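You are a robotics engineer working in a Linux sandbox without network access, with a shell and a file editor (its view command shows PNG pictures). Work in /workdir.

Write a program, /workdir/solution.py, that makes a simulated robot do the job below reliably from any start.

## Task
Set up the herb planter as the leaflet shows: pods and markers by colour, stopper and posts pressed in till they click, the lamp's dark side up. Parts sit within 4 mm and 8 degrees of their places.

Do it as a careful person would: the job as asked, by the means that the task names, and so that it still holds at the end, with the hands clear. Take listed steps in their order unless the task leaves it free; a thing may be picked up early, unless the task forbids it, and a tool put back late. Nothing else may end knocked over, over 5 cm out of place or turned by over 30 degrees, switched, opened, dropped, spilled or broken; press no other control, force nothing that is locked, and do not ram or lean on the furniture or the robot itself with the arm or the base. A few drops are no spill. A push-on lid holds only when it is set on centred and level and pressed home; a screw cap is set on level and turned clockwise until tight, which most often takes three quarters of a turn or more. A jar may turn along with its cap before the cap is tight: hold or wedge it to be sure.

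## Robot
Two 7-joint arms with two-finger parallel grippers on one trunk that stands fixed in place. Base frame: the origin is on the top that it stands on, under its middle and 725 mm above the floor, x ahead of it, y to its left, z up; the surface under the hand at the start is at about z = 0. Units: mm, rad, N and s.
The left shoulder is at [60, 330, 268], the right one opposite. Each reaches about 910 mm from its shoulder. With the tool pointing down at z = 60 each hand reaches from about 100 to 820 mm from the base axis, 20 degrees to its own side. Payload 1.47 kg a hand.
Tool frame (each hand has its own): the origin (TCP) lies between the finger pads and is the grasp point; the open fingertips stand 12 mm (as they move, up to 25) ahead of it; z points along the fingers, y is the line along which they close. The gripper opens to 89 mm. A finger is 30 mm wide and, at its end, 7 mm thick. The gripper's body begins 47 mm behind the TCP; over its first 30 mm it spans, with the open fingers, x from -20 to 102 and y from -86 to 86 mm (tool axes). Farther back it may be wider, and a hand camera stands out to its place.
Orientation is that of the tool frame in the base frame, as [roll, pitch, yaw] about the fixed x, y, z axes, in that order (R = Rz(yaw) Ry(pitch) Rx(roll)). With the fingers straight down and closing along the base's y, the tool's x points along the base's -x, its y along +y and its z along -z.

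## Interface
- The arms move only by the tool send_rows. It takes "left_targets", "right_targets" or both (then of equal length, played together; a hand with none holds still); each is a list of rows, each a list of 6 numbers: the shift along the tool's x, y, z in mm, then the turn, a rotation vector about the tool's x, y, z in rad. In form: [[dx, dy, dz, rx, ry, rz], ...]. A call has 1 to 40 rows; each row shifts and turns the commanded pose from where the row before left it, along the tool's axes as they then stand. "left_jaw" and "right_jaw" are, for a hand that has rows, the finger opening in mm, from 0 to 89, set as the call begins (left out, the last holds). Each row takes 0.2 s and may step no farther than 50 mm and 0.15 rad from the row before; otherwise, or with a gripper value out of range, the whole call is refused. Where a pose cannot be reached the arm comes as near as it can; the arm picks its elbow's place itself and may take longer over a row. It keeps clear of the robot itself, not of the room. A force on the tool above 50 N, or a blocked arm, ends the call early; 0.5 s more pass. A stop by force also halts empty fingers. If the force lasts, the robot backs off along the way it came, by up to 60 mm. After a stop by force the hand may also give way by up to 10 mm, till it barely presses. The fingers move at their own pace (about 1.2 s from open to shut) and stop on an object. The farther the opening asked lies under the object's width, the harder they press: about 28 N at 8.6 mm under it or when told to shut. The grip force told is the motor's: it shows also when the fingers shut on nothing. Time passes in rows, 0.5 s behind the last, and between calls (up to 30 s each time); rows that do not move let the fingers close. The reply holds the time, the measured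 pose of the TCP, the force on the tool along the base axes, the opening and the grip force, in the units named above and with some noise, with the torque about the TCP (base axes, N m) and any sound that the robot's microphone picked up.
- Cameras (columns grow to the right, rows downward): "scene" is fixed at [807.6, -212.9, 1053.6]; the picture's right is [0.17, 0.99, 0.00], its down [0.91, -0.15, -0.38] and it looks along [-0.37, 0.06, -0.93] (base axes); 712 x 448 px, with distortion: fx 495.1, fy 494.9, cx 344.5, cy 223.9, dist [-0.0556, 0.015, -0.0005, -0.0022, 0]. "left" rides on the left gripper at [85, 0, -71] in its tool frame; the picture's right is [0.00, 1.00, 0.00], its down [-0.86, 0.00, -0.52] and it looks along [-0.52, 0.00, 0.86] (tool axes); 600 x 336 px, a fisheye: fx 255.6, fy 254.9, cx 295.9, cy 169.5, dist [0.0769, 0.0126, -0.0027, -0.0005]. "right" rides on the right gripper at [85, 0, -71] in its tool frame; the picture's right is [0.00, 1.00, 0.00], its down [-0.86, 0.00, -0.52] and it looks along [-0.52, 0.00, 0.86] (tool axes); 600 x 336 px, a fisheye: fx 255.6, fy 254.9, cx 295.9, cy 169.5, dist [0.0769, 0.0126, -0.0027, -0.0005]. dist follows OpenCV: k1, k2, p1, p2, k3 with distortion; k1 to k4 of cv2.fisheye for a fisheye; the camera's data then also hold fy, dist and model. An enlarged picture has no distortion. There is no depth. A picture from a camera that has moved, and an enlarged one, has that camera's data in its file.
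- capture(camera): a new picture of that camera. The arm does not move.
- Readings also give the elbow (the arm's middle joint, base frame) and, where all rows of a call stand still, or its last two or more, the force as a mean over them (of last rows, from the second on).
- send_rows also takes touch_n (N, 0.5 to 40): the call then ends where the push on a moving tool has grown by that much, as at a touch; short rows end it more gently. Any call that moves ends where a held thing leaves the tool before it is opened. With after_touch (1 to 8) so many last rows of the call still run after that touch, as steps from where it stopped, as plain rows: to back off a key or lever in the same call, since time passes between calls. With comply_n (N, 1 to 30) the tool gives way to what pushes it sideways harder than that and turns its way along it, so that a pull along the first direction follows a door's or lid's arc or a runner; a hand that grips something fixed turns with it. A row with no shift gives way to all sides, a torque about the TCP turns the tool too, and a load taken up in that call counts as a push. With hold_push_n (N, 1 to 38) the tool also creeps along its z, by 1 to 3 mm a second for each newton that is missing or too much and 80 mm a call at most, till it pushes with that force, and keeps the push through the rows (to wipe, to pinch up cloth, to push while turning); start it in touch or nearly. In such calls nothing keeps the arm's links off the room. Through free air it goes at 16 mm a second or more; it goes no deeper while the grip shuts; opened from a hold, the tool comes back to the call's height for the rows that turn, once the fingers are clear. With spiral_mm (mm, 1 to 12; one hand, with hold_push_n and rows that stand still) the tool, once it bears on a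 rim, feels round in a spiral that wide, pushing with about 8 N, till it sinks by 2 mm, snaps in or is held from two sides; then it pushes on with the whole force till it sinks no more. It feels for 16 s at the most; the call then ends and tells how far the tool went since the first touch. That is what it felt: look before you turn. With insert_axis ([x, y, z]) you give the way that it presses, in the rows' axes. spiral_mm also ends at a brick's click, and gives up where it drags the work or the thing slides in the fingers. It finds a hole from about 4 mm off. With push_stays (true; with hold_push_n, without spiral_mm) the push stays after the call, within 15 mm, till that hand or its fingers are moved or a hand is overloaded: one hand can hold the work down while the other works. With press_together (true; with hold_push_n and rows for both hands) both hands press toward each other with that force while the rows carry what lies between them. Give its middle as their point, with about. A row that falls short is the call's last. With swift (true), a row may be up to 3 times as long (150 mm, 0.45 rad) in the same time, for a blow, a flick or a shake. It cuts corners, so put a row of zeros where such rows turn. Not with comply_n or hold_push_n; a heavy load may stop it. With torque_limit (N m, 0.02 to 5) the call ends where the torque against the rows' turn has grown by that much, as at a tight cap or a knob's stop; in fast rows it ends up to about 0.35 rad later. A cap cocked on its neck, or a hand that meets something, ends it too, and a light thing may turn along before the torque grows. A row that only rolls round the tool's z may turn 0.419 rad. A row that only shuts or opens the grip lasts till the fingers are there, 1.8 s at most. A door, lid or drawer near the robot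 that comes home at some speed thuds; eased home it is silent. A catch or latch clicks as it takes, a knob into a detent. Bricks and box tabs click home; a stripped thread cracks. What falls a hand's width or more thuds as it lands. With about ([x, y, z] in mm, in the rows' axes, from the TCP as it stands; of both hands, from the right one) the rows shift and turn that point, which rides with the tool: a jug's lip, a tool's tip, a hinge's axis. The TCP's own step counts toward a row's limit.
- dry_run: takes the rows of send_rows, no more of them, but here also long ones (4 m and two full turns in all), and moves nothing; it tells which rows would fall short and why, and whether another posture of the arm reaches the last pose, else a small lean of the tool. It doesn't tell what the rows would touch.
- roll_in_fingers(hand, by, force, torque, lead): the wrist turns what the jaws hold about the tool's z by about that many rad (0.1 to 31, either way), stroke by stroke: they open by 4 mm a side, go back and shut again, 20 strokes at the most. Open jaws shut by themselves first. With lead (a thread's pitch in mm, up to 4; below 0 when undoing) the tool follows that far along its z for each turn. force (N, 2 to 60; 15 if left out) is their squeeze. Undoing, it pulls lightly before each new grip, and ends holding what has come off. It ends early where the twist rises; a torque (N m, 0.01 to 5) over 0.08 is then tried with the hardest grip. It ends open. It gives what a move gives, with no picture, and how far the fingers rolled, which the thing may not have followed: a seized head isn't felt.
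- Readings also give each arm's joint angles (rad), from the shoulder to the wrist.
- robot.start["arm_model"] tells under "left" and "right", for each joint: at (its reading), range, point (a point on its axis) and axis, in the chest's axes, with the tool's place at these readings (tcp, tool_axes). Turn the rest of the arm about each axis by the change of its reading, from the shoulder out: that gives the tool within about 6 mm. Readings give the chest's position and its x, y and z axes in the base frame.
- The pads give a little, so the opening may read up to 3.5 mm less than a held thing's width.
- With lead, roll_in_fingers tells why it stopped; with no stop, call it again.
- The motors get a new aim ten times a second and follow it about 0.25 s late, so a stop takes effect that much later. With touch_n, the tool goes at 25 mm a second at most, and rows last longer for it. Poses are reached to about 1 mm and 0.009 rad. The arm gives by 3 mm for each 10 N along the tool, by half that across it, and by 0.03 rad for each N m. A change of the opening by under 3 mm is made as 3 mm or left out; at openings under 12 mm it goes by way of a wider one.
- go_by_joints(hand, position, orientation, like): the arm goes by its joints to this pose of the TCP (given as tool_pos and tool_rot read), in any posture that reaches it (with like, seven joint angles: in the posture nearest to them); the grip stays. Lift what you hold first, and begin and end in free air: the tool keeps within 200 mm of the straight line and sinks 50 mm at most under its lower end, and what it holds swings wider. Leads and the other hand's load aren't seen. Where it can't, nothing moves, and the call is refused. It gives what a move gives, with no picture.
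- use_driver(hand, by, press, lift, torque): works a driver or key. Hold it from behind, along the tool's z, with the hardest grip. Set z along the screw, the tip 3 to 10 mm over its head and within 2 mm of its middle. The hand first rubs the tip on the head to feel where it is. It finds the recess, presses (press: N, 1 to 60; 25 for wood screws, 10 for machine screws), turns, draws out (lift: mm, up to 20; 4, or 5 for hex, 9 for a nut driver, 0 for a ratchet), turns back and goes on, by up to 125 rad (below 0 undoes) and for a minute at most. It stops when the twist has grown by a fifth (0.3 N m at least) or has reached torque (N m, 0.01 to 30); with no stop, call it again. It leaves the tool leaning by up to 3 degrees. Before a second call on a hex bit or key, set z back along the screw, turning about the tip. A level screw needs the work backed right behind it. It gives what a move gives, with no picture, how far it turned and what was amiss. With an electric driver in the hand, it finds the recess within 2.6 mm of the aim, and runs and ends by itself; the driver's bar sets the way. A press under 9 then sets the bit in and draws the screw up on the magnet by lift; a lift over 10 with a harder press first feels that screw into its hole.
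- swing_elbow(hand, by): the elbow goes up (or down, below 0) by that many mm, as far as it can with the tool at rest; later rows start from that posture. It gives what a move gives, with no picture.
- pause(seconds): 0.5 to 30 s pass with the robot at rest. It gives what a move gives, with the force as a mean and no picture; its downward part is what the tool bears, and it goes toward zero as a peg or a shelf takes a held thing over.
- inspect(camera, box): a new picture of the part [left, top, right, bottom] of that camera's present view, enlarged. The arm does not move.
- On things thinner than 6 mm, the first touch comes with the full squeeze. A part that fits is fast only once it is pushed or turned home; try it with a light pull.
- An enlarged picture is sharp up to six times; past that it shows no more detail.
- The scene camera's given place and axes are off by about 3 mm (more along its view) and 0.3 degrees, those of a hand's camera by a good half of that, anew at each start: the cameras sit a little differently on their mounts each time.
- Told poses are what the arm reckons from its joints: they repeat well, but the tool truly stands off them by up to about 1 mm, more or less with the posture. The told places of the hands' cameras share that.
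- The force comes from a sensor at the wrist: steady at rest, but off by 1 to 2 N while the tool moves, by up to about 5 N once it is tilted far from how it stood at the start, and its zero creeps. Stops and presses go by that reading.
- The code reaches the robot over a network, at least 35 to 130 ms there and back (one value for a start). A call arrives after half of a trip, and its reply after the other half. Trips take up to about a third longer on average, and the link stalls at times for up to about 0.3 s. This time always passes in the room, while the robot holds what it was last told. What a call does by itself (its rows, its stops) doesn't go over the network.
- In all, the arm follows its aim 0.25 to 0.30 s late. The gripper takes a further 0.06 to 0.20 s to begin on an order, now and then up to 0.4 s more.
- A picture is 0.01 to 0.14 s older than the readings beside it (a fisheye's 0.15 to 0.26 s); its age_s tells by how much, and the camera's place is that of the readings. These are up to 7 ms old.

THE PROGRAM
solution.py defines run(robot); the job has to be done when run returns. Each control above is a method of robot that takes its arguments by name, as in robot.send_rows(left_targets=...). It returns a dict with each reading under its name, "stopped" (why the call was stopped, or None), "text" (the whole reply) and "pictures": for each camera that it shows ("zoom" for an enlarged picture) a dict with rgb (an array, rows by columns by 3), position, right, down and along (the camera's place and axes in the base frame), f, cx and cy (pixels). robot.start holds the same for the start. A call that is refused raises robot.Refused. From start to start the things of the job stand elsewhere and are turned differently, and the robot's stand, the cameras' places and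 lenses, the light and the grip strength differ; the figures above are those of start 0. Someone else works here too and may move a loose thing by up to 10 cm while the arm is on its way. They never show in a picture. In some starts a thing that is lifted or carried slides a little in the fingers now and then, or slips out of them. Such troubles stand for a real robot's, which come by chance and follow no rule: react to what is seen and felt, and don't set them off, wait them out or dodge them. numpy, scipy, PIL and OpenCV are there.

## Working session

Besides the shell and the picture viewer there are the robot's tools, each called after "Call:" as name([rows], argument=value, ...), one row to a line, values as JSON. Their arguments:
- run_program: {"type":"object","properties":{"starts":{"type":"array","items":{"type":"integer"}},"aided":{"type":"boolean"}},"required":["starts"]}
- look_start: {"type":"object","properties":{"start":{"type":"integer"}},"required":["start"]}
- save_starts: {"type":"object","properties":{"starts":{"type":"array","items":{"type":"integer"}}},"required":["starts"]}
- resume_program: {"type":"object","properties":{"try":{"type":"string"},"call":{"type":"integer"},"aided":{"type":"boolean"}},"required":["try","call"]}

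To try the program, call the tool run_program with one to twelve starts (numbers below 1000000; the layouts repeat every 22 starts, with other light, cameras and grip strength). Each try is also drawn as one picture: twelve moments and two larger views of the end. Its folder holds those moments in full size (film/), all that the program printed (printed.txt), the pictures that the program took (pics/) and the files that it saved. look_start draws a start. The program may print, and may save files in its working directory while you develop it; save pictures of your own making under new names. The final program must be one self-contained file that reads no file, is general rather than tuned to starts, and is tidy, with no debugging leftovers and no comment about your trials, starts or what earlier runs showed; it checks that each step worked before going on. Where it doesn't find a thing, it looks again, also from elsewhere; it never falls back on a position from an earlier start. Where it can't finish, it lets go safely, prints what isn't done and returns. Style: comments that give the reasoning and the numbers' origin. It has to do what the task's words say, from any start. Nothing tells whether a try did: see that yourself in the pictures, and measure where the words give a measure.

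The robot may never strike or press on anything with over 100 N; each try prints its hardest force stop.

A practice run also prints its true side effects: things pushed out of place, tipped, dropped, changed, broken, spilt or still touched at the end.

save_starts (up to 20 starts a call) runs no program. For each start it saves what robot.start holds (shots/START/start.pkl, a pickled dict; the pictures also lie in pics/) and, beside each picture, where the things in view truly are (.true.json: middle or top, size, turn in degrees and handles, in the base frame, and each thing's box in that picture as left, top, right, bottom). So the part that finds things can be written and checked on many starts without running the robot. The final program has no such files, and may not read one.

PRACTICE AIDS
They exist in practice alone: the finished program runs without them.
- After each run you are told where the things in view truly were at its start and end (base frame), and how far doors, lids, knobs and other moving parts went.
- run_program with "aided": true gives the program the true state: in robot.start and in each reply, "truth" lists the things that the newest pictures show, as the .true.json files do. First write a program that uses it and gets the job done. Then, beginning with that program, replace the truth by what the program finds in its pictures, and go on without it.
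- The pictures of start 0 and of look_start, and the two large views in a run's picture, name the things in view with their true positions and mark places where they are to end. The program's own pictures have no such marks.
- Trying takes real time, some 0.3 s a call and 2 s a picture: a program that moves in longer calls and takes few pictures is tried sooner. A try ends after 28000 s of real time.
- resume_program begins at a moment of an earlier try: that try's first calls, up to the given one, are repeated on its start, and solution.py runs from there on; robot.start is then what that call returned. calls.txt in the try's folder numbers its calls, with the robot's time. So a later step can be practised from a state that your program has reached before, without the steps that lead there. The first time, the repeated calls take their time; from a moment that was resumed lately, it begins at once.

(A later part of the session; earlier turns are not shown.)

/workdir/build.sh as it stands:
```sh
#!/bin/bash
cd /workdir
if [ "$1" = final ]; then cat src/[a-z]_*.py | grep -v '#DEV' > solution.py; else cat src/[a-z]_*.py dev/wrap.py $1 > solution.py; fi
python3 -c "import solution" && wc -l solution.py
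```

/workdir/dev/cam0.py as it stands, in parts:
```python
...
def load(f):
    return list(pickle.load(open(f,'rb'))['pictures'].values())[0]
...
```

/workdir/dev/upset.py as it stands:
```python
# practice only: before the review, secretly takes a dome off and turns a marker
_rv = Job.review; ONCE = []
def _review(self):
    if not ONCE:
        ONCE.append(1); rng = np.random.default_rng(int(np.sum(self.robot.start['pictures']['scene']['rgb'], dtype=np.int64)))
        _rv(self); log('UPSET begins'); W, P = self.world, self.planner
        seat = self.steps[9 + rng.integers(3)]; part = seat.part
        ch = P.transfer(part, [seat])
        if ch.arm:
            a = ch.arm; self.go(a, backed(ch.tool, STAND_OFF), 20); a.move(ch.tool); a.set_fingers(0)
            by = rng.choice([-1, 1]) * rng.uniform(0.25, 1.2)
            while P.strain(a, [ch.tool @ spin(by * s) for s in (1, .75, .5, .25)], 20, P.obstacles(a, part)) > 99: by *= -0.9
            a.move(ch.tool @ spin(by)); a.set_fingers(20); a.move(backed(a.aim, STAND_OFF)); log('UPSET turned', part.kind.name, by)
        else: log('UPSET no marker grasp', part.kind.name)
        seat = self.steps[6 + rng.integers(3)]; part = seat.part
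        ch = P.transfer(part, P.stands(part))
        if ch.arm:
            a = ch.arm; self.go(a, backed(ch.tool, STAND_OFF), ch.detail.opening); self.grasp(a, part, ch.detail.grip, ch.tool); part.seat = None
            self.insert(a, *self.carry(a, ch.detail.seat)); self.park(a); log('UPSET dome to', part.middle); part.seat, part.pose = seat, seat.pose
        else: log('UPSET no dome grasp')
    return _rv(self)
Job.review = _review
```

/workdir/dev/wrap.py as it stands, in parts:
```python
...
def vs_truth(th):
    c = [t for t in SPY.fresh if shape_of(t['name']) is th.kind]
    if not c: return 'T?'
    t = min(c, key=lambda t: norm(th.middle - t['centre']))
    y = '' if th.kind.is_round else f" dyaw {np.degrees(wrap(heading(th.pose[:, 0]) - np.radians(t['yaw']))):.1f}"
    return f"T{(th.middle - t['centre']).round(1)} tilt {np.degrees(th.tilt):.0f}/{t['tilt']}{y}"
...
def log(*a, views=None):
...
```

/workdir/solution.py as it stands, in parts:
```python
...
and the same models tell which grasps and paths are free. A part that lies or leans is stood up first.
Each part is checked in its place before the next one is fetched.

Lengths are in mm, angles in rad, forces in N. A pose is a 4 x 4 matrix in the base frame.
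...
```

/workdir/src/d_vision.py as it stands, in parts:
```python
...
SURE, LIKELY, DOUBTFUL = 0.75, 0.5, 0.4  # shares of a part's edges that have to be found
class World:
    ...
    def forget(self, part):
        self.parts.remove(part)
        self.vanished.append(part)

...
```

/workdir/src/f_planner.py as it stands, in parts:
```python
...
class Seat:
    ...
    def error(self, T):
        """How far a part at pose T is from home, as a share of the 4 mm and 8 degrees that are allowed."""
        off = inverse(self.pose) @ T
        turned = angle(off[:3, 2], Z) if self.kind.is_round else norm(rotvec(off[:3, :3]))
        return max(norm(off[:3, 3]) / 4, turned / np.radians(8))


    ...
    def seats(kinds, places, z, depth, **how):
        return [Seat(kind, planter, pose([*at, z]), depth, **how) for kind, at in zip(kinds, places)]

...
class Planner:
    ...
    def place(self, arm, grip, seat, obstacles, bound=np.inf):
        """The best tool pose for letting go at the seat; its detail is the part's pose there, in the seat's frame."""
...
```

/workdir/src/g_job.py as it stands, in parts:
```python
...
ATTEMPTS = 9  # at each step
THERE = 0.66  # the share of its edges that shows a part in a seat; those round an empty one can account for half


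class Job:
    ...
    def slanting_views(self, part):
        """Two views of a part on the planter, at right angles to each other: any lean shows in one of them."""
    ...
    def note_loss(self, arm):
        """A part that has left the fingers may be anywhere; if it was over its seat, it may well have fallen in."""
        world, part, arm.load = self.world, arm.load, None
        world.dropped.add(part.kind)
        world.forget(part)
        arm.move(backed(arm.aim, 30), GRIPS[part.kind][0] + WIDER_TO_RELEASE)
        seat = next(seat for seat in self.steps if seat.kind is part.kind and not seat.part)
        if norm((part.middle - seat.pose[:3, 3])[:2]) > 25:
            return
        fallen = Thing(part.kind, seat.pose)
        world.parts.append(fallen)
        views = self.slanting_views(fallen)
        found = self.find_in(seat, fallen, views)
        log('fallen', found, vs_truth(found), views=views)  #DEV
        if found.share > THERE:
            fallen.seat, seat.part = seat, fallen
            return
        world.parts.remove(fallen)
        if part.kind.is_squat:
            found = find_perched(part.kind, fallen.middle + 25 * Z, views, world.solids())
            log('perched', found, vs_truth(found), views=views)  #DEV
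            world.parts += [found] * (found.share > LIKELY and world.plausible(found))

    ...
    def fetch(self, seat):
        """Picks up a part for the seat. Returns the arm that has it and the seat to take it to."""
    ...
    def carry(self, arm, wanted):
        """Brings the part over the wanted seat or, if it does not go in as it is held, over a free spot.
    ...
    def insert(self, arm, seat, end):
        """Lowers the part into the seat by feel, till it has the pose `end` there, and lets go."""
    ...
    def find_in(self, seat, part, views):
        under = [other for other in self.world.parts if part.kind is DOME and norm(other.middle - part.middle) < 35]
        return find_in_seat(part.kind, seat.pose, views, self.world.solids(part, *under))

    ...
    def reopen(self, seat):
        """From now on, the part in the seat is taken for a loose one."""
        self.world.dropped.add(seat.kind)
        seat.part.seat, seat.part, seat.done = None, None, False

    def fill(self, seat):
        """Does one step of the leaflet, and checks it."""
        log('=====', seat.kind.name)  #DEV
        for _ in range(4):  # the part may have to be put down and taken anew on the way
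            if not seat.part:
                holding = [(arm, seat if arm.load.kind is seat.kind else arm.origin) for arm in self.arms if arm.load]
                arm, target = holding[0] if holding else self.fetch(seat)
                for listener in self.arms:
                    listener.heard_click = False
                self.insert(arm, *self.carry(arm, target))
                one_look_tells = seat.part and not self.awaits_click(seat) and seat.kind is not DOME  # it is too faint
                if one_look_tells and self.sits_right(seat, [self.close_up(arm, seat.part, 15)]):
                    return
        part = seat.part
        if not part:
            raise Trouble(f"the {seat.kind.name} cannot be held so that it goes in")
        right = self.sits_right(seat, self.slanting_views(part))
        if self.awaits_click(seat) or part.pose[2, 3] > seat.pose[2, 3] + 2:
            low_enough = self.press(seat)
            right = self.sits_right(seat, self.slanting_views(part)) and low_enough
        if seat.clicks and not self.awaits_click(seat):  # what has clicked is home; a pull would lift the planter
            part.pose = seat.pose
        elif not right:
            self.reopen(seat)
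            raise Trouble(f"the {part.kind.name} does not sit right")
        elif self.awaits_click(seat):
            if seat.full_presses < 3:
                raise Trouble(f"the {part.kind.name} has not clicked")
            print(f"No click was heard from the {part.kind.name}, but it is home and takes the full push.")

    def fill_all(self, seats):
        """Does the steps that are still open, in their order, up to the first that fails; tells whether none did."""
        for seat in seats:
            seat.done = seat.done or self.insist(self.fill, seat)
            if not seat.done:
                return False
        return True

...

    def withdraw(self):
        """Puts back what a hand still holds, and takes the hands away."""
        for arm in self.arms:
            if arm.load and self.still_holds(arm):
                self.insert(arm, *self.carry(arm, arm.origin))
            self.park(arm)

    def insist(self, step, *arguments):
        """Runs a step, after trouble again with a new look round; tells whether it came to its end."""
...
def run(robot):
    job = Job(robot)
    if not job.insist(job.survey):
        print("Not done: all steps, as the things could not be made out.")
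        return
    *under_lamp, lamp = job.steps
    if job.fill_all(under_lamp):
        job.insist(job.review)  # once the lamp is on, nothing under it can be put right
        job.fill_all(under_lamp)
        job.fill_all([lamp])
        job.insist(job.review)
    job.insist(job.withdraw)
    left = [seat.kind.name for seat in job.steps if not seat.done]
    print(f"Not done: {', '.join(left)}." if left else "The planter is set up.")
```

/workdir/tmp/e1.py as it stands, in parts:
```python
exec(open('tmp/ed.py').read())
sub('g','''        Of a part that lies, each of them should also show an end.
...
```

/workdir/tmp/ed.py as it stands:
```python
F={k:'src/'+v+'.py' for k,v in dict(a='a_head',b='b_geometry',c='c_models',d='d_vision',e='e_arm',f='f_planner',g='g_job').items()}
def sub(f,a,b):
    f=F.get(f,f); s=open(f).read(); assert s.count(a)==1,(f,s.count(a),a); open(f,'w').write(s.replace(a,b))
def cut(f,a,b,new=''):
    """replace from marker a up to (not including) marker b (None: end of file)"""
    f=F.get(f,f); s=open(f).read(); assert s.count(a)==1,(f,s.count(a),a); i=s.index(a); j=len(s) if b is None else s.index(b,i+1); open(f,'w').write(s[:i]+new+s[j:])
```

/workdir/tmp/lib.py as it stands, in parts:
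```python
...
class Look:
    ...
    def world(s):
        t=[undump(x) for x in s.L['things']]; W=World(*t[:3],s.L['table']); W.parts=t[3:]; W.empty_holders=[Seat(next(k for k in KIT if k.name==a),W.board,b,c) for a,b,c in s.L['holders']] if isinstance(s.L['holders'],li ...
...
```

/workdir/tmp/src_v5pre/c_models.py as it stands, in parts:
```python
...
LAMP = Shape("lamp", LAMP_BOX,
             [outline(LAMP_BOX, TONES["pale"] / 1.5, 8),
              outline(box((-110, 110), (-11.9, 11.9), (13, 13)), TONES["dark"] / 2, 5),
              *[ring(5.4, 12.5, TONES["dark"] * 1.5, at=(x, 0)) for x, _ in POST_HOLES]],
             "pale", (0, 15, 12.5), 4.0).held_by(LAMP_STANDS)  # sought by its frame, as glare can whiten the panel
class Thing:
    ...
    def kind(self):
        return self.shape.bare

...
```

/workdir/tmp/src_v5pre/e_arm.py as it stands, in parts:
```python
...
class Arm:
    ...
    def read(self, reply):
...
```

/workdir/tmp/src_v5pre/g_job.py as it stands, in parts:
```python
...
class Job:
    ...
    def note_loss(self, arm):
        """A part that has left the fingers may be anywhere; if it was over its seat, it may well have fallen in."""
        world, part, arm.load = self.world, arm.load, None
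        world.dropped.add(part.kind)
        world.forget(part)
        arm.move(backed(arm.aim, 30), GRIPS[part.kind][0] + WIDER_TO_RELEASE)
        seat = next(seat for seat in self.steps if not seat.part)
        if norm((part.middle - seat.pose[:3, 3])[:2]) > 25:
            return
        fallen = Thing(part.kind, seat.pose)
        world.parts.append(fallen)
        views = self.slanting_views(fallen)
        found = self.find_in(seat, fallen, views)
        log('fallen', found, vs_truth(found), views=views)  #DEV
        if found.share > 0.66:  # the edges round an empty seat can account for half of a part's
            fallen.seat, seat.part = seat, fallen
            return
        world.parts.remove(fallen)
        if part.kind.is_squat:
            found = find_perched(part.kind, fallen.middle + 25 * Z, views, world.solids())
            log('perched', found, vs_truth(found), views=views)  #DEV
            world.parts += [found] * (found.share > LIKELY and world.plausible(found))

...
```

View /workdir/tmp/o.png

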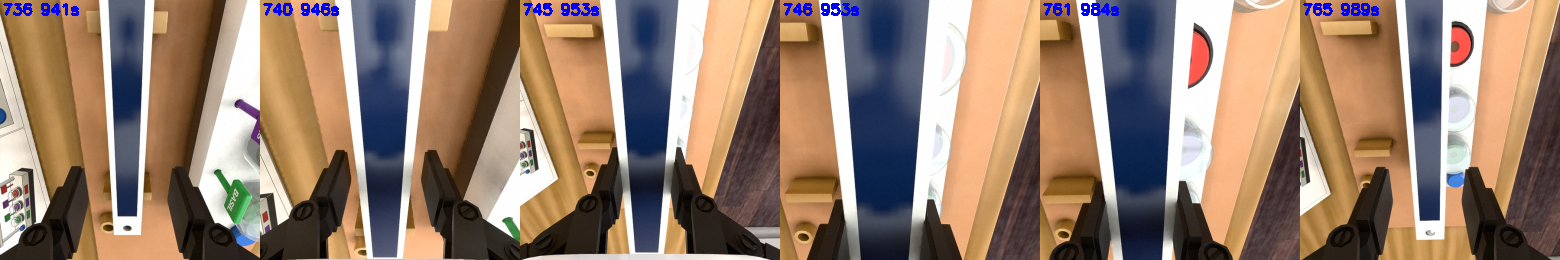

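```bash
cd /workdir && python3 - <<'E'
exec(open('tmp/ed.py').read())
sub('g','''THERE = 0.66  # the share of its edges that shows a part in a seat; those round an empty one can account for half
''','')
sub('g','''        if found.share > THERE:
''','''        if found.share > 0.66:  # the edges round an empty seat can account for half of a part's
''')
cut('g','    def fill_all','    def withdraw','''    # ---- the whole job

    def complete(self, seat):
        """Does a step unless it is done already, and tells whether it is done now."""
        seat.done = seat.done or self.insist(self.fill, seat)
        return seat.done

    def review(self):
        """Domes, markers and lamp only rest in their seats. Reopens the step of any that has clearly been upset."""
        overview = self.slanting_views(self.world.planter)
        for seat in [seat for seat in self.steps if seat.part and not (seat.slides or seat.clicks)]:
            part = seat.part
            found = self.find_in(seat, part, overview)
            log('review', part.kind.name, found, seat.error(found.pose), vs_truth(found), views=overview)  #DEV
            if found.share < LIKELY or seat.error(found.pose) > 1:
                found = self.find_in(seat, part, self.slanting_views(part))
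                log('review near', part.kind.name, found, seat.error(found.pose), vs_truth(found))  #DEV
            is_gone = found.share < DOUBTFUL
            if found.samples >= 24 and (is_gone or seat.error(found.pose) > 1.25):
                print(f"Setback: the {part.kind.name} has left its place.")
                self.reopen(seat)
                part.pose = found.pose
                if is_gone:
                    self.world.forget(part)

    def take_lamp_off(self):
        """The lamp bars the way to all that is under it, so it goes back on its stands."""
        if self.steps[-1].part:
            self.reopen(self.steps[-1])
        for stands in [seat for seat in self.world.empty_holders if seat.kind is LAMP]:
            self.bring(stands)

''')
sub('g','''    def fill(self, seat):''','''    def bring(self, seat):
        """One carry toward the seat, or of a part that was held aside back to its own place. Returns the arm."""
        holding = [(arm, seat if arm.load.kind is seat.kind else arm.origin) for arm in self.arms if arm.load]
        arm, target = holding[0] if holding else self.fetch(seat)
        for listener in self.arms:
            listener.heard_click = False
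        self.insert(arm, *self.carry(arm, target))
        return arm

    def fill(self, seat):''')
sub('g','''                holding = [(arm, seat if arm.load.kind is seat.kind else arm.origin) for arm in self.arms if arm.load]
                arm, target = holding[0] if holding else self.fetch(seat)
                for listener in self.arms:
                    listener.heard_click = False
                self.insert(arm, *self.carry(arm, target))
                one_look''','''                arm = self.bring(seat)
                one_look''')
s=open('src/g_job.py').read()
i=s.index('    *under_lamp, lamp = job.steps'); j=s.index('    job.insist(job.withdraw)')
s=s[:i]+'''    if all(map(job.complete, job.steps)):
        job.insist(job.review)
        if not all(seat.done for seat in job.steps):
            job.insist(job.take_lamp_off)
            for seat in job.steps:  # a part that cannot be put right is no reason to leave the lamp off
                job.complete(seat)
            job.insist(job.review)
'''+s[j:]
open('src/g_job.py','w').write(s)
E
sed -n '/^def run/,$p' src/g_job.py; grep -n "holding" src/g_job.py
```

```text
def run(robot):
    job = Job(robot)
    if not job.insist(job.survey):
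        print("Not done: all steps, as the things could not be made out.")
        return
    if all(map(job.complete, job.steps)):
        job.insist(job.review)
        if not all(seat.done for seat in job.steps):
            job.insist(job.take_lamp_off)
            for seat in job.steps:  # a part that cannot be put right is no reason to leave the lamp off
                job.complete(seat)
            job.insist(job.review)
    job.insist(job.withdraw)
    left = [seat.kind.name for seat in job.steps if not seat.done]
    print(f"Not done: {', '.join(left)}." if left else "The planter is set up.")
500:        holding = [(arm, seat if arm.load.kind is seat.kind else arm.origin) for arm in self.arms if arm.load]
501:        arm, target = holding[0] if holding else self.fetch(seat)
```

```bash
cd /workdir && python3 - <<'E'
s=open('dev/upset.py').read()
s=s.replace("_rv = Job.review;","_rv = Job.complete;").replace("def _review(self):\n    if not ONCE:","def _review(self, wanted):\n    if not ONCE and wanted.kind is LAMP:").replace("_rv(self); log(","log(").replace("return _rv(self)\nJob.review = _review","return _rv(self, wanted)\nJob.complete = _review")
open('dev/upset.py','w').write(s)
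E
./build.sh dev/upset.py; cat tmp/w1.py | head -30
```

```text
2265 solution.py
import numpy as np
# planter(x,y,yaw); baskets; pods g,p,r; domes; markers g,p,r (x,y,yaw); lamp; stopper; post
D={231:((530,64,88),[(541,-7),(543,63),(545,133)],[(541,-7),(544,62),(545,133)],[(542,63),(539,-7),(544,133)],[(499,29,-92),(500,99,-92),(502,169,-92)],(507,64,88),(548,-65),(512,198)),
232:((540,-69,135),[(598,-108),(500,-11),(549,-59)],[(598,-108),(549,-60),(499,-10)],[(500,-10),(597,-108),(548,-59)],[(545,-115,-45),(495,-65,-45),(443,-16,-45)],(524,-84,135),(647,-143),(430,10)),
233:((538,225,178),[(609,235),(540,239),(469,239)],[(609,236),(541,239),(470,238)],[(608,235),(469,239),(541,239)],[(571,195,-2),(503,196,178),(433,198,179)],(538,203,178),(667,244),(404,207)),
234:((530,-150,90),[(542,-80),(543,-150),(543,-219)],[(544,-220),(543,-151),(542,-80)],[(542,-151),(542,-220),(541,-80)],[(499,-184,90),(500,-114,90),(501,-45,90)],(508,-149,90),(552,-278),(508,-16)),
235:((551,-156,135),[(611,-197),(509,-97),(561,-146)],[(611,-196),(561,-146),(510,-97)],[(510,-97),(610,-196),(561,-147)],[(555,-202,-45),(506,-153,-45),(456,-104,-45)],(535,-171,135),(658,-231),(631,-266)),
236:((530,-50,90),[(543,-119),(542,-49),(543,21)],[(544,-120),(542,-49),(543,20)],[(542,-48),(542,20),(543,-119)],[(501,-85,90),(500,-15,90),(501,55,90)],(509,-49,90),(552,-178),(508,-184)),
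237:((530,0,90),[(543,-70),(542,0),(543,71)],[(542,-70),(543,0),(544,71)],[(543,70),(543,-70),(542,-2)],[(499,-35,90),(500,35,90),(500,105,90)],(508,0,90),(552,-128),(508,134)),
238:((540,235,178),[(611,244),(541,247),(471,251)],[(612,244),(541,247),(471,251)],[(610,244),(471,251),(540,247)],[(574,205,-2),(505,207,177),(435,211,178)],(540,214,178),(669,252),(405,219)),
239:((548,-138,88),[(563,-68),(561,-138),(558,-207)],[(558,-206),(561,-137),(564,-69)],[(558,-208),(563,-68),(559,-138)],[(517,-172,88),(519,-102,88),(523,-31,87)],(526,-136,88),(565,-266),(520,-271)),
240:((529,-52,-85),[(518,-53),(511,17),(522,-123)],[(511,18),(518,-52),(523,-123)],[(517,-53),(523,-122),(511,16)],[(556,-15,95),(562,-84,94),(569,-154,95)],(552,-51,95),(496,74),(562,-184)),
241:((490,-21,135),[(500,-13),(449,38),(550,-61)],[(550,-61),(499,-13),(450,37)],[(549,-61),(449,37),(499,-12)],[(494,-67,-45),(445,-17,-44),(394,32,-45)],(474,-36,135),(597,-95),(379,58)),
242:((481,-156,135),[(540,-196),(440,-96),(490,-146)],[(540,-197),(490,-146),(441,-96)],[(539,-196),(489,-147),(440,-97)],[(484,-200,-45),(433,-152,-45),(385,-103,-45)],(466,-172,135),(587,-230),(560,-266))}
W=np.array([(-70,-12),(0,-12),(70,-12)]);M=np.array([(-35,30),(35,30),(105,30)])
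for k,(P,b,p,d,m,l,s,po) in D.items():
    a=np.radians(P[2]);R=np.array([[np.cos(a),-np.sin(a)],[np.sin(a),np.cos(a)]]);loc=lambda v:(np.array(v)[...,:2]-P[:2])@R
    n=lambda v:np.linalg.norm(v,axis=-1).max().round(1); srt=lambda v:v[v[:,0].argsort()]
    print(k,'basket',n(srt(loc(b))-W),'pod',n(loc(p)-W),'dome',n(srt(loc(d))-W),'marker',n(loc(m)-M),'lamp',n(loc(l)-(0,22)),'stopper',n(loc(s)-(-128,-22)),'post',n(abs(loc(po))-(134,22)),'yaw',max(abs((v[2]-P[2]+90)%180-90) for v in m+[l]))
```

Call:
run_program(starts=[4,7,13,18], aided=true)

```text
start 4: the program ran to its end; ended at 980 s after 796 calls; force stops 0; side effects: none; picture: runs/049_start4/film.png
truly, at the start (base frame, mm): herb planter middle [536.0, -43.0, 42.0], turned 89.0 degrees; seed basket middle [505.0, -429.0, 22.0], turned -135.0 degrees; green seed pod middle [463.0, -277.0, 36.0], turned 89.0 degrees; seedling dome middle [366.0, 9.0, 31.0], turned 62.0 degrees; green herb marker middle [407.0, 259.0, 52.0], turned 89.0 degrees; seed basket middle [427.0, -424.0, 22.0], turned -84.0 degrees; purple seed pod middle [469.0, 158.0, 36.0], turned 89.0 degrees; seedling dome middle [629.0, 31.0, 31.0], turned -27.0 degrees; purple herb marker middle [530.0, 257.0, 52.0], turned 89.0 degrees; seed basket middle [388.0, -276.0, 34.0], turned 89.0 degrees; red seed pod middle [517.0, -290.0, 36.0], turned 83.0 degrees; seedling dome middle [634.0, 193.0, 31.0], turned 160.0 degrees; red herb marker middle [469.0, 258.0, 52.0], turned 89.0 degrees; grow lamp middle [416.0, -41.0, 59.0], turned 89.0 degrees; filler stopper middle [435.0, 209.0, 22.0], turned 89.0 degrees; lamp post middle [384.0, -221.0, 79.0], turned 89.0 degrees
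truly, at the end (base frame, mm): herb planter middle [537.0, -43.0, 42.0], turned 89.0 degrees; seed basket middle [549.0, -42.0, 62.0], turned -105.0 degrees; green seed pod middle [549.0, -114.0, 68.0], turned 101.0 degrees; seedling dome middle [549.0, -43.0, 91.0], turned 107.0 degrees; green herb marker middle [507.0, -77.0, 80.0], turned 89.0 degrees; seed basket middle [548.0, -113.0, 62.0], turned -62.0 degrees; purple seed pod middle [549.0, -43.0, 68.0], turned 132.0 degrees; seedling dome middle [548.0, -114.0, 91.0], turned -13.0 degrees; purple herb marker middle [507.0, -8.0, 80.0], turned 89.0 degrees; seed basket middle [550.0, 27.0, 62.0], turned 23.0 degrees; red seed pod middle [550.0, 27.0, 68.0], turned 124.0 degrees; seedling dome middle [550.0, 27.0, 91.0], turned 108.0 degrees; red herb marker middle [508.0, 64.0, 80.0], turned 89.0 degrees; grow lamp middle [514.0, -42.0, 167.0], turned 89.0 degrees; filler stopper middle [557.0, -171.0, 74.0], turned -42.0 degrees; lamp post middle [513.0, -177.0, 107.0], turned 88.0 degrees
Setback: the dome has left its place.
Setback: the green marker has left its place.
Setback: no dome is to be found.
The planter is set up.

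start 7: the program ran to its end; ended at 1017 s after 834 calls; force stops 0; side effects: none; picture: runs/049_start7/film.png
truly, at the start (base frame, mm): herb planter middle [533.0, -32.0, 42.0], turned 90.0 degrees; seed basket middle [572.0, -349.0, 34.0], turned -68.0 degrees; green seed pod middle [452.0, -262.0, 36.0], turned 46.0 degrees; seedling dome middle [650.0, -18.0, 31.0], turned -129.0 degrees; green herb marker middle [396.0, 267.0, 52.0], turned 90.0 degrees; seed basket middle [427.0, -435.0, 22.0], turned 111.0 degrees; purple seed pod middle [461.0, 168.0, 36.0], turned 90.0 degrees; seedling dome middle [539.0, 166.0, 31.0], turned -17.0 degrees; purple herb marker middle [520.0, 268.0, 52.0], turned 90.0 degrees; seed basket middle [389.0, -268.0, 34.0], turned 90.0 degrees; red seed pod middle [583.0, -218.0, 36.0], turned -62.0 degrees; seedling dome middle [662.0, 68.0, 28.0], turned -162.0 degrees; red herb marker middle [458.0, 267.0, 52.0], turned 90.0 degrees; grow lamp middle [413.0, -33.0, 59.0], turned 90.0 degrees; filler stopper middle [426.0, 217.0, 22.0], turned 90.0 degrees; lamp post middle [384.0, -213.0, 79.0], turned 90.0 degrees
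truly, at the end (base frame, mm): herb planter middle [532.0, -32.0, 42.0], turned 90.0 degrees; seed basket middle [545.0, -101.0, 62.0], turned -45.0 degrees; green seed pod middle [546.0, -102.0, 68.0], turned 73.0 degrees; seedling dome middle [545.0, -102.0, 91.0], turned -114.0 degrees; green herb marker middle [503.0, -67.0, 80.0], turned 90.0 degrees; seed basket middle [545.0, -32.0, 62.0], turned 76.0 degrees; purple seed pod middle [546.0, -31.0, 68.0], turned 120.0 degrees; seedling dome middle [545.0, -32.0, 91.0], turned -11.0 degrees; purple herb marker middle [502.0, 3.0, 80.0], turned 91.0 degrees; seed basket middle [545.0, 38.0, 62.0], turned 69.0 degrees; red seed pod middle [545.0, 38.0, 68.0], turned 20.0 degrees; seedling dome middle [545.0, 38.0, 91.0], turned 136.0 degrees; red herb marker middle [502.0, 73.0, 80.0], turned 91.0 degrees; grow lamp middle [511.0, -32.0, 167.0], turned 90.0 degrees; filler stopper middle [555.0, -160.0, 74.0], turned 117.0 degrees; lamp post middle [511.0, -166.0, 107.0], turned 80.0 degrees
Setback: the basket is no longer where it was.
Setback: the dome has left its place.
Setback: the red marker has left its place.
Setback: no dome is to be found.
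The planter is set up.

start 13: the program ran to its end; ended at 1171 s after 907 calls; force stops 0; side effects: none; picture: runs/049_start13/film.png
truly, at the start (base frame, mm): herb planter middle [538.0, 225.0, 42.0], turned 178.0 degrees; seed basket middle [850.0, 175.0, 34.0], turned 67.0 degrees; green seed pod middle [752.0, 170.0, 36.0], turned 175.0 degrees; seedling dome middle [583.0, 326.0, 31.0], turned -160.0 degrees; green herb marker middle [235.0, 99.0, 52.0], turned 178.0 degrees; seed basket middle [869.0, 82.0, 34.0], turned -74.0 degrees; purple seed pod middle [336.0, 161.0, 36.0], turned 178.0 degrees; seedling dome middle [444.0, 365.0, 26.0], turned 178.0 degrees; purple herb marker middle [238.0, 223.0, 52.0], turned 178.0 degrees; seed basket middle [803.0, 81.0, 34.0], turned -82.0 degrees; red seed pod middle [728.0, 272.0, 36.0], turned 22.0 degrees; seedling dome middle [369.0, 339.0, 31.0], turned -125.0 degrees; red herb marker middle [236.0, 161.0, 52.0], turned 178.0 degrees; grow lamp middle [535.0, 105.0, 59.0], turned 178.0 degrees; filler stopper middle [285.0, 127.0, 22.0], turned 178.0 degrees; lamp post middle [714.0, 71.0, 79.0], turned 178.0 degrees
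truly, at the end (base frame, mm): herb planter middle [538.0, 225.0, 42.0], turned 178.0 degrees; seed basket middle [609.0, 236.0, 62.0], turned 68.0 degrees; green seed pod middle [609.0, 236.0, 68.0], turned 174.0 degrees; seedling dome middle [608.0, 235.0, 91.0], turned -119.0 degrees; green herb marker middle [573.0, 194.0, 80.0], turned -2.0 degrees; seed basket middle [538.0, 237.0, 62.0], turned -58.0 degrees; purple seed pod middle [538.0, 236.0, 68.0], turned -147.0 degrees; seedling dome middle [469.0, 239.0, 91.0], turned 68.0 degrees; purple herb marker middle [503.0, 196.0, 80.0], turned 178.0 degrees; seed basket middle [469.0, 239.0, 62.0], turned -69.0 degrees; red seed pod middle [469.0, 238.0, 68.0], turned 14.0 degrees; seedling dome middle [538.0, 237.0, 91.0], turned -135.0 degrees; red herb marker middle [433.0, 197.0, 80.0], turned 178.0 degrees; grow lamp middle [537.0, 204.0, 167.0], turned 179.0 degrees; filler stopper middle [667.0, 244.0, 74.0], turned -73.0 degrees; lamp post middle [404.0, 207.0, 107.0], turned -78.0 degrees
Setback: the basket is not between the fingers.
Setback: the dome has left its place.
Setback: the green marker has left its place.
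Setback: the dome cannot be taken from where it was found.
The planter is set up.

start 18: the program ran to its end; ended at 1335 s after 1049 calls; force stops 0; side effects: none; picture: runs/049_start18/film.png
truly, at the start (base frame, mm): herb planter middle [540.0, 236.0, 42.0], turned 178.0 degrees; seed basket middle [832.0, 177.0, 34.0], turned -14.0 degrees; green seed pod middle [772.0, 156.0, 36.0], turned 178.0 degrees; seedling dome middle [479.0, 63.0, 31.0], turned -91.0 degrees; green herb marker middle [235.0, 114.0, 52.0], turned 178.0 degrees; seed basket middle [908.0, 228.0, 22.0], turned -26.0 degrees; purple seed pod middle [355.0, 153.0, 36.0], turned 75.0 degrees; seedling dome middle [217.0, 334.0, 31.0], turned 17.0 degrees; purple herb marker middle [240.0, 238.0, 52.0], turned 178.0 degrees; seed basket middle [567.0, 3.0, 22.0], turned 1.0 degrees; red seed pod middle [759.0, 266.0, 36.0], turned -139.0 degrees; seedling dome middle [533.0, 352.0, 31.0], turned -24.0 degrees; red herb marker middle [237.0, 176.0, 52.0], turned 178.0 degrees; grow lamp middle [535.0, 116.0, 59.0], turned 178.0 degrees; filler stopper middle [286.0, 141.0, 22.0], turned 178.0 degrees; lamp post middle [714.0, 78.0, 79.0], turned 178.0 degrees
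truly, at the end (base frame, mm): herb planter middle [540.0, 235.0, 42.0], turned 178.0 degrees; seed basket middle [611.0, 244.0, 62.0], turned -40.0 degrees; green seed pod middle [612.0, 244.0, 68.0], turned -179.0 degrees; seedling dome middle [541.0, 247.0, 91.0], turned -62.0 degrees; green herb marker middle [575.0, 204.0, 80.0], turned -2.0 degrees; seed basket middle [541.0, 247.0, 62.0], turned -17.0 degrees; purple seed pod middle [541.0, 246.0, 68.0], turned 19.0 degrees; seedling dome middle [469.0, 250.0, 91.0], turned -12.0 degrees; purple herb marker middle [503.0, 208.0, 80.0], turned 178.0 degrees; seed basket middle [470.0, 251.0, 62.0], turned 133.0 degrees; red seed pod middle [470.0, 250.0, 68.0], turned -132.0 degrees; seedling dome middle [611.0, 244.0, 91.0], turned -63.0 degrees; red herb marker middle [435.0, 209.0, 80.0], turned 178.0 degrees; grow lamp middle [540.0, 213.0, 167.0], turned 178.0 degrees; filler stopper middle [669.0, 252.0, 74.0], turned -79.0 degrees; lamp post middle [405.0, 219.0, 107.0], turned -77.0 degrees
Setback: the right hand was stopped on its way.
Setback: the dome cannot be taken from where it was found.
Setback: the dome has left its place.
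Setback: the purple marker has left its place.
Setback: no dome is to be found.
The planter is set up.
```

```bash
cd /workdir && grep -n "cannot be taken" -B7 -A3 runs/049_start13/log.txt | cut -c1-210; echo; grep "stopped on its way" -B5 -A22 runs/049_start18/log.txt | cut -c1-230; for k in 4 7 13 18; do echo "-- $k"; grep -h "review" runs/049_start$k/log.txt | sed 's/ tilt.*//; s/review //; s/ marker//' | awk '{$1="";$2=""; printf "%s |",$0}' | sed 's/T\[[^]]*\]//g; s/  */ /g'; echo; done
```

```text
278-719 918s last s0.92/120 [-0.01 -0.23 0.09]
279-720 920s grip 36.00 27.40 [ 0.3 -0.3 0.1]
280-724 924s load s0.99/106 change 0.47 was T[ 0.1 0. -0.3] tilt 0/0 dyaw 179.5 now T[ 0.1 -0.2 -0.2] tilt 0/0 dyaw 179.4
281-729 930s down 0.00 -0.18 True [-2.1 0.4 4.9] T[-0.6 -0.6 -0.9] tilt 0/0 dyaw -179.9
282-732 934s ===== dome
283-740 944s measure dome s0.41/87 moved [ 7.83 -3.52 -15.77] T[-59.8 1.9 -10.1] tilt 6/0
284-740 944s shove inf None
285:740 944s TROUBLE the dome cannot be taken from where it was found
286-750 956s again post [672. 199. 107.] t0.0
287-750 956s ===== dome
288-765 979s measure dome s0.73/282 moved [-0.01 -1.58 -0.01] T[-0.4 -0.2 -0.5] tilt 0/0

351 446s measure dome s0.76/379 moved [-0.03 -0.08 -0. ] T[-0.3 -0.4 -0.5] tilt 0/0
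355 451s last s0.81/141 [-0.14 -0.09 -0.2 ]
356 452s grip 50.80 28.00 [-0.3 -0.3 -0.1]
359 457s POSTURE [ 1.06 0.6 0.02 1.47 -0.09 0.79 -0.05] [ 1.05 0.55 0.06 1.58 0.09 0.67 -0.48]
359 457s >> heard: thud|stopped (right hand): the held thing left the tool; the commanded pose is now the measured one
359 457s TROUBLE the right hand was stopped on its way
374 466s again dome e8 tilt 75/180; post [334. 99. 79.] t0.0
374 466s ===== dome
388 490s measure dome s0.63/282 moved [-2.96 -1.76 -2.15] T[ 0. -0.4 5.3] tilt 1/180
388 490s plan left 0.40 [312.2 209.8 53.66] [-0.25 0.07 -0.97] 70 direct
391 493s measure dome s0.64/717 moved [-0.08 -0.04 -4.91] T[-0. -0.5 0.4] tilt 179/180
391 493s shove 2.12 [20.84 45.45 0. ]
402 517s TROUBLE the dome cannot be taken from where it was found
414 522s again dome e3 tilt 14/180; post [334. 99. 79.] t0.0
414 522s ===== dome
425 543s measure dome s0.68/454 moved [ 2.2 1.23 -1.02] T[-0.7 -0.1 -0.2] tilt 180/180
425 543s plan right 7.94 [326.83 249.18 40.75] [ 0.45 0.22 -0.86] 70 STAGE
430 551s measure dome s0.67/714 moved [ 0.02 0.1 -0.06] T[-0.7 0. -0.2] tilt 180/180
434 556s last s0.63/141 [ 0.16 0.19 -0.25]
435 558s grip 51.30 27.90 [0. 0.5 0.1]
437 561s refused 12 [423.3 138.34 208.43] [ 0.7 0.17 0.05 2.23 -1.11 -0.14 -0.71]
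439 564s refused 12 [290.29 -14.92 222.84] [ 0.27 0.01 -0.02 2.67 -1.61 -1. 0.54]
439 564s refused 6 [377.53 61.5 202.99] [ 0.48 0.09 0.01 2.45 -1.36 -0.57 -0.08]
445 571s load s0.77/113 change 0.45 was T[0.1 0. 0.7] tilt 90/90 now T[-0.2 -0.2 0.6] tilt 90/90
447 573s down 0.00 1.54 True [-0.1 0.1 -0.3] T[ 0.6 -0.1 0.3] tilt 90/90
465 600s measure dome s0.55/378 moved [-1.47 -0.03 1.63] T[-0.2 0.2 1.4] tilt 92/90
465 600s plan left 3.18 [288.85 4.3 38.93] [-0. -0.29 -0.96] 70 direct
472 609s measure dome s0.56/520 moved [ 0.22 -0.06 -0.93] T[0. 0.1 0.4] tilt 89/90
-- 4
 dome s0.44/39 0.50 | near dome s0.88/102 0.43 | dome s0.62/45 0.21 | dome s0.09/57 0.25 | near dome s0.30/105 0.71 | green s0.82/99 7.87 | near green s0.82/101 7.93 | purple s0.85/99 0.21 | red s0.81/99 0.33 | lamp s0.80/264 0.76 | dome s0.47/40 0.41 | near dome s0.95/102 0.39 | dome s0.57/44 0.21 | dome s0.61/58 0.13 | green s0.84/99 0.16 | purple s0.84/99 0.23 | red s0.82/100 0.21 | lamp s0.76/257 0.39 |
-- 7
 dome s0.48/42 0.39 | near dome s0.89/100 0.27 | dome s0.27/30 2.57 | near dome s0.28/105 0.79 | dome s0.58/64 0.36 | green s0.84/99 0.13 | purple s0.81/99 0.16 | red s0.89/101 1.82 | near red s0.70/100 1.30 | lamp s0.79/258 0.34 | dome s0.46/40 0.39 | near dome s0.90/104 0.16 | dome s0.49/41 0.37 | near dome s0.94/94 0.09 | dome s0.56/55 0.41 | green s0.84/99 0.18 | purple s0.88/99 0.16 | red s0.92/99 0.22 | lamp s0.77/264 0.40 |
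-- 13
 dome s0.34/79 0.31 | near dome s0.90/103 0.27 | dome s0.37/79 0.28 | near dome s0.86/101 0.20 | dome s0.30/73 0.26 | near dome s0.42/130 2.17 | green s0.84/79 3.58 | near green s0.79/95 3.76 | purple s0.83/83 0.22 | red s0.84/83 0.18 | lamp s0.89/299 0.42 | dome s0.32/80 0.26 | near dome s0.87/103 0.32 | dome s0.36/78 0.24 | near dome s0.85/100 0.29 | dome s0.71/76 0.19 | green s0.87/79 0.18 | purple s0.85/83 0.20 | red s0.92/82 0.31 | lamp s0.90/295 0.17 |
-- 18
 dome s0.38/82 0.54 | near dome s0.90/104 0.22 | dome s0.06/79 0.10 | near dome s0.39/147 0.87 | dome s0.58/76 0.19 | green s0.87/78 0.13 | purple s0.82/82 3.75 | near purple s0.74/94 3.93 | red s0.87/82 0.27 | lamp s0.91/300 0.44 | dome s0.40/83 0.53 | near dome s0.91/104 0.21 | dome s0.40/84 0.45 | near dome s0.92/104 0.31 | dome s0.62/76 0.24 | green s0.87/77 0.21 | purple s0.80/83 0.33 | red s0.90/81 0.17 | lamp s0.91/297 0.33 |
```

```bash
cd /workdir && python3 - <<'E'
exec(open('tmp/ed.py').read())
cut('g','    def review','    def take_lamp_off','''    def review(self):
        """Domes, markers and lamp only rest in their seats. Reopens the step of any that has since been upset."""
        def looks_upset(seat, found):
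            """The margin is for the error of the measurement: a part that sits right should not be taken out."""
            return found.share < LIKELY or seat.error(found.pose) > 1.25

        overview = self.slanting_views(self.world.planter)
        for seat in [seat for seat in self.steps if seat.part and not (seat.slides or seat.clicks)]:
            part = seat.part
            if not looks_upset(seat, self.find_in(seat, part, overview)):
                continue
            found = self.find_in(seat, part, self.slanting_views(part))  # from afar, a dome is often too faint
            log('review near', part.kind.name, found, seat.error(found.pose), vs_truth(found))  #DEV
            if found.samples >= 24 and looks_upset(seat, found):
                print(f"Setback: the {part.kind.name} has left its place.")
                self.reopen(seat)
                part.pose = found.pose
                if found.share < LIKELY:
                    self.world.forget(part)

''')
sub('a','''Each part is checked in its place before the next one is fetched.
''','''Each part is checked in its place before the next one is fetched, and the whole once more at the end.
''')
E
./build.sh final; awk 'length>120' solution.py; grep -n "DEV\|pickle\|log(\|[^e]open(\|truth" solution.py; cp solution.py final_v5.py; rm -rf tmp/src_v5; cp -r src tmp/src_v5; python3 -m pyflakes solution.py 2>&1 | head; cat tmp/v6.py | head -30
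```

```text
2138 solution.py
python3.13: No module named pyflakes
exec(open('tmp/lib.py').read())
import os
g=np.c_[np.arange(-210,211,2.),np.full(211,304.5),np.zeros(211)]
for d in sorted(glob.glob('runs/'+sys.argv[1]+'_*')):
    k=int(d.split('start')[1])
    fs=sorted(glob.glob(d+'/pics/*zoom.png'),key=lambda f:int(os.path.basename(f).split('_')[0]))
    v1=View(loadpic(fs[0]),np.eye(4),Solids()); W=find_world(v1)
    fr=sorted(glob.glob(d+'/film/*.png')); a,b=[cv2.imread(f,0) for f in (fr[0],fr[-1])]
    pts=apply(W.leaflet.pose,np.array([[x,y,0] for x in(-170,0,170) for y in(50,150,250)]))
    out=[]
    for P,uv in zip(pts,v1.pixels(pts)*640/712):
        u,v=uv.astype(int)
        if min(u,v)<14: continue
        t=b[v-13:v+13,u-13:u+13]; x0,y0=max(0,u-45),max(0,v-45); r=cv2.matchTemplate(a[y0:v+45,x0:u+45],t,cv2.TM_CCOEFF_NORMED); _,m,_,loc=cv2.minMaxLoc(r)
        if m>.75: out.append(round(norm(np.array(loc)+[x0+13-u,y0+13-v])*v1.pixel_size(P)*712/640))
    print(k%22,'moved mm',out)
```

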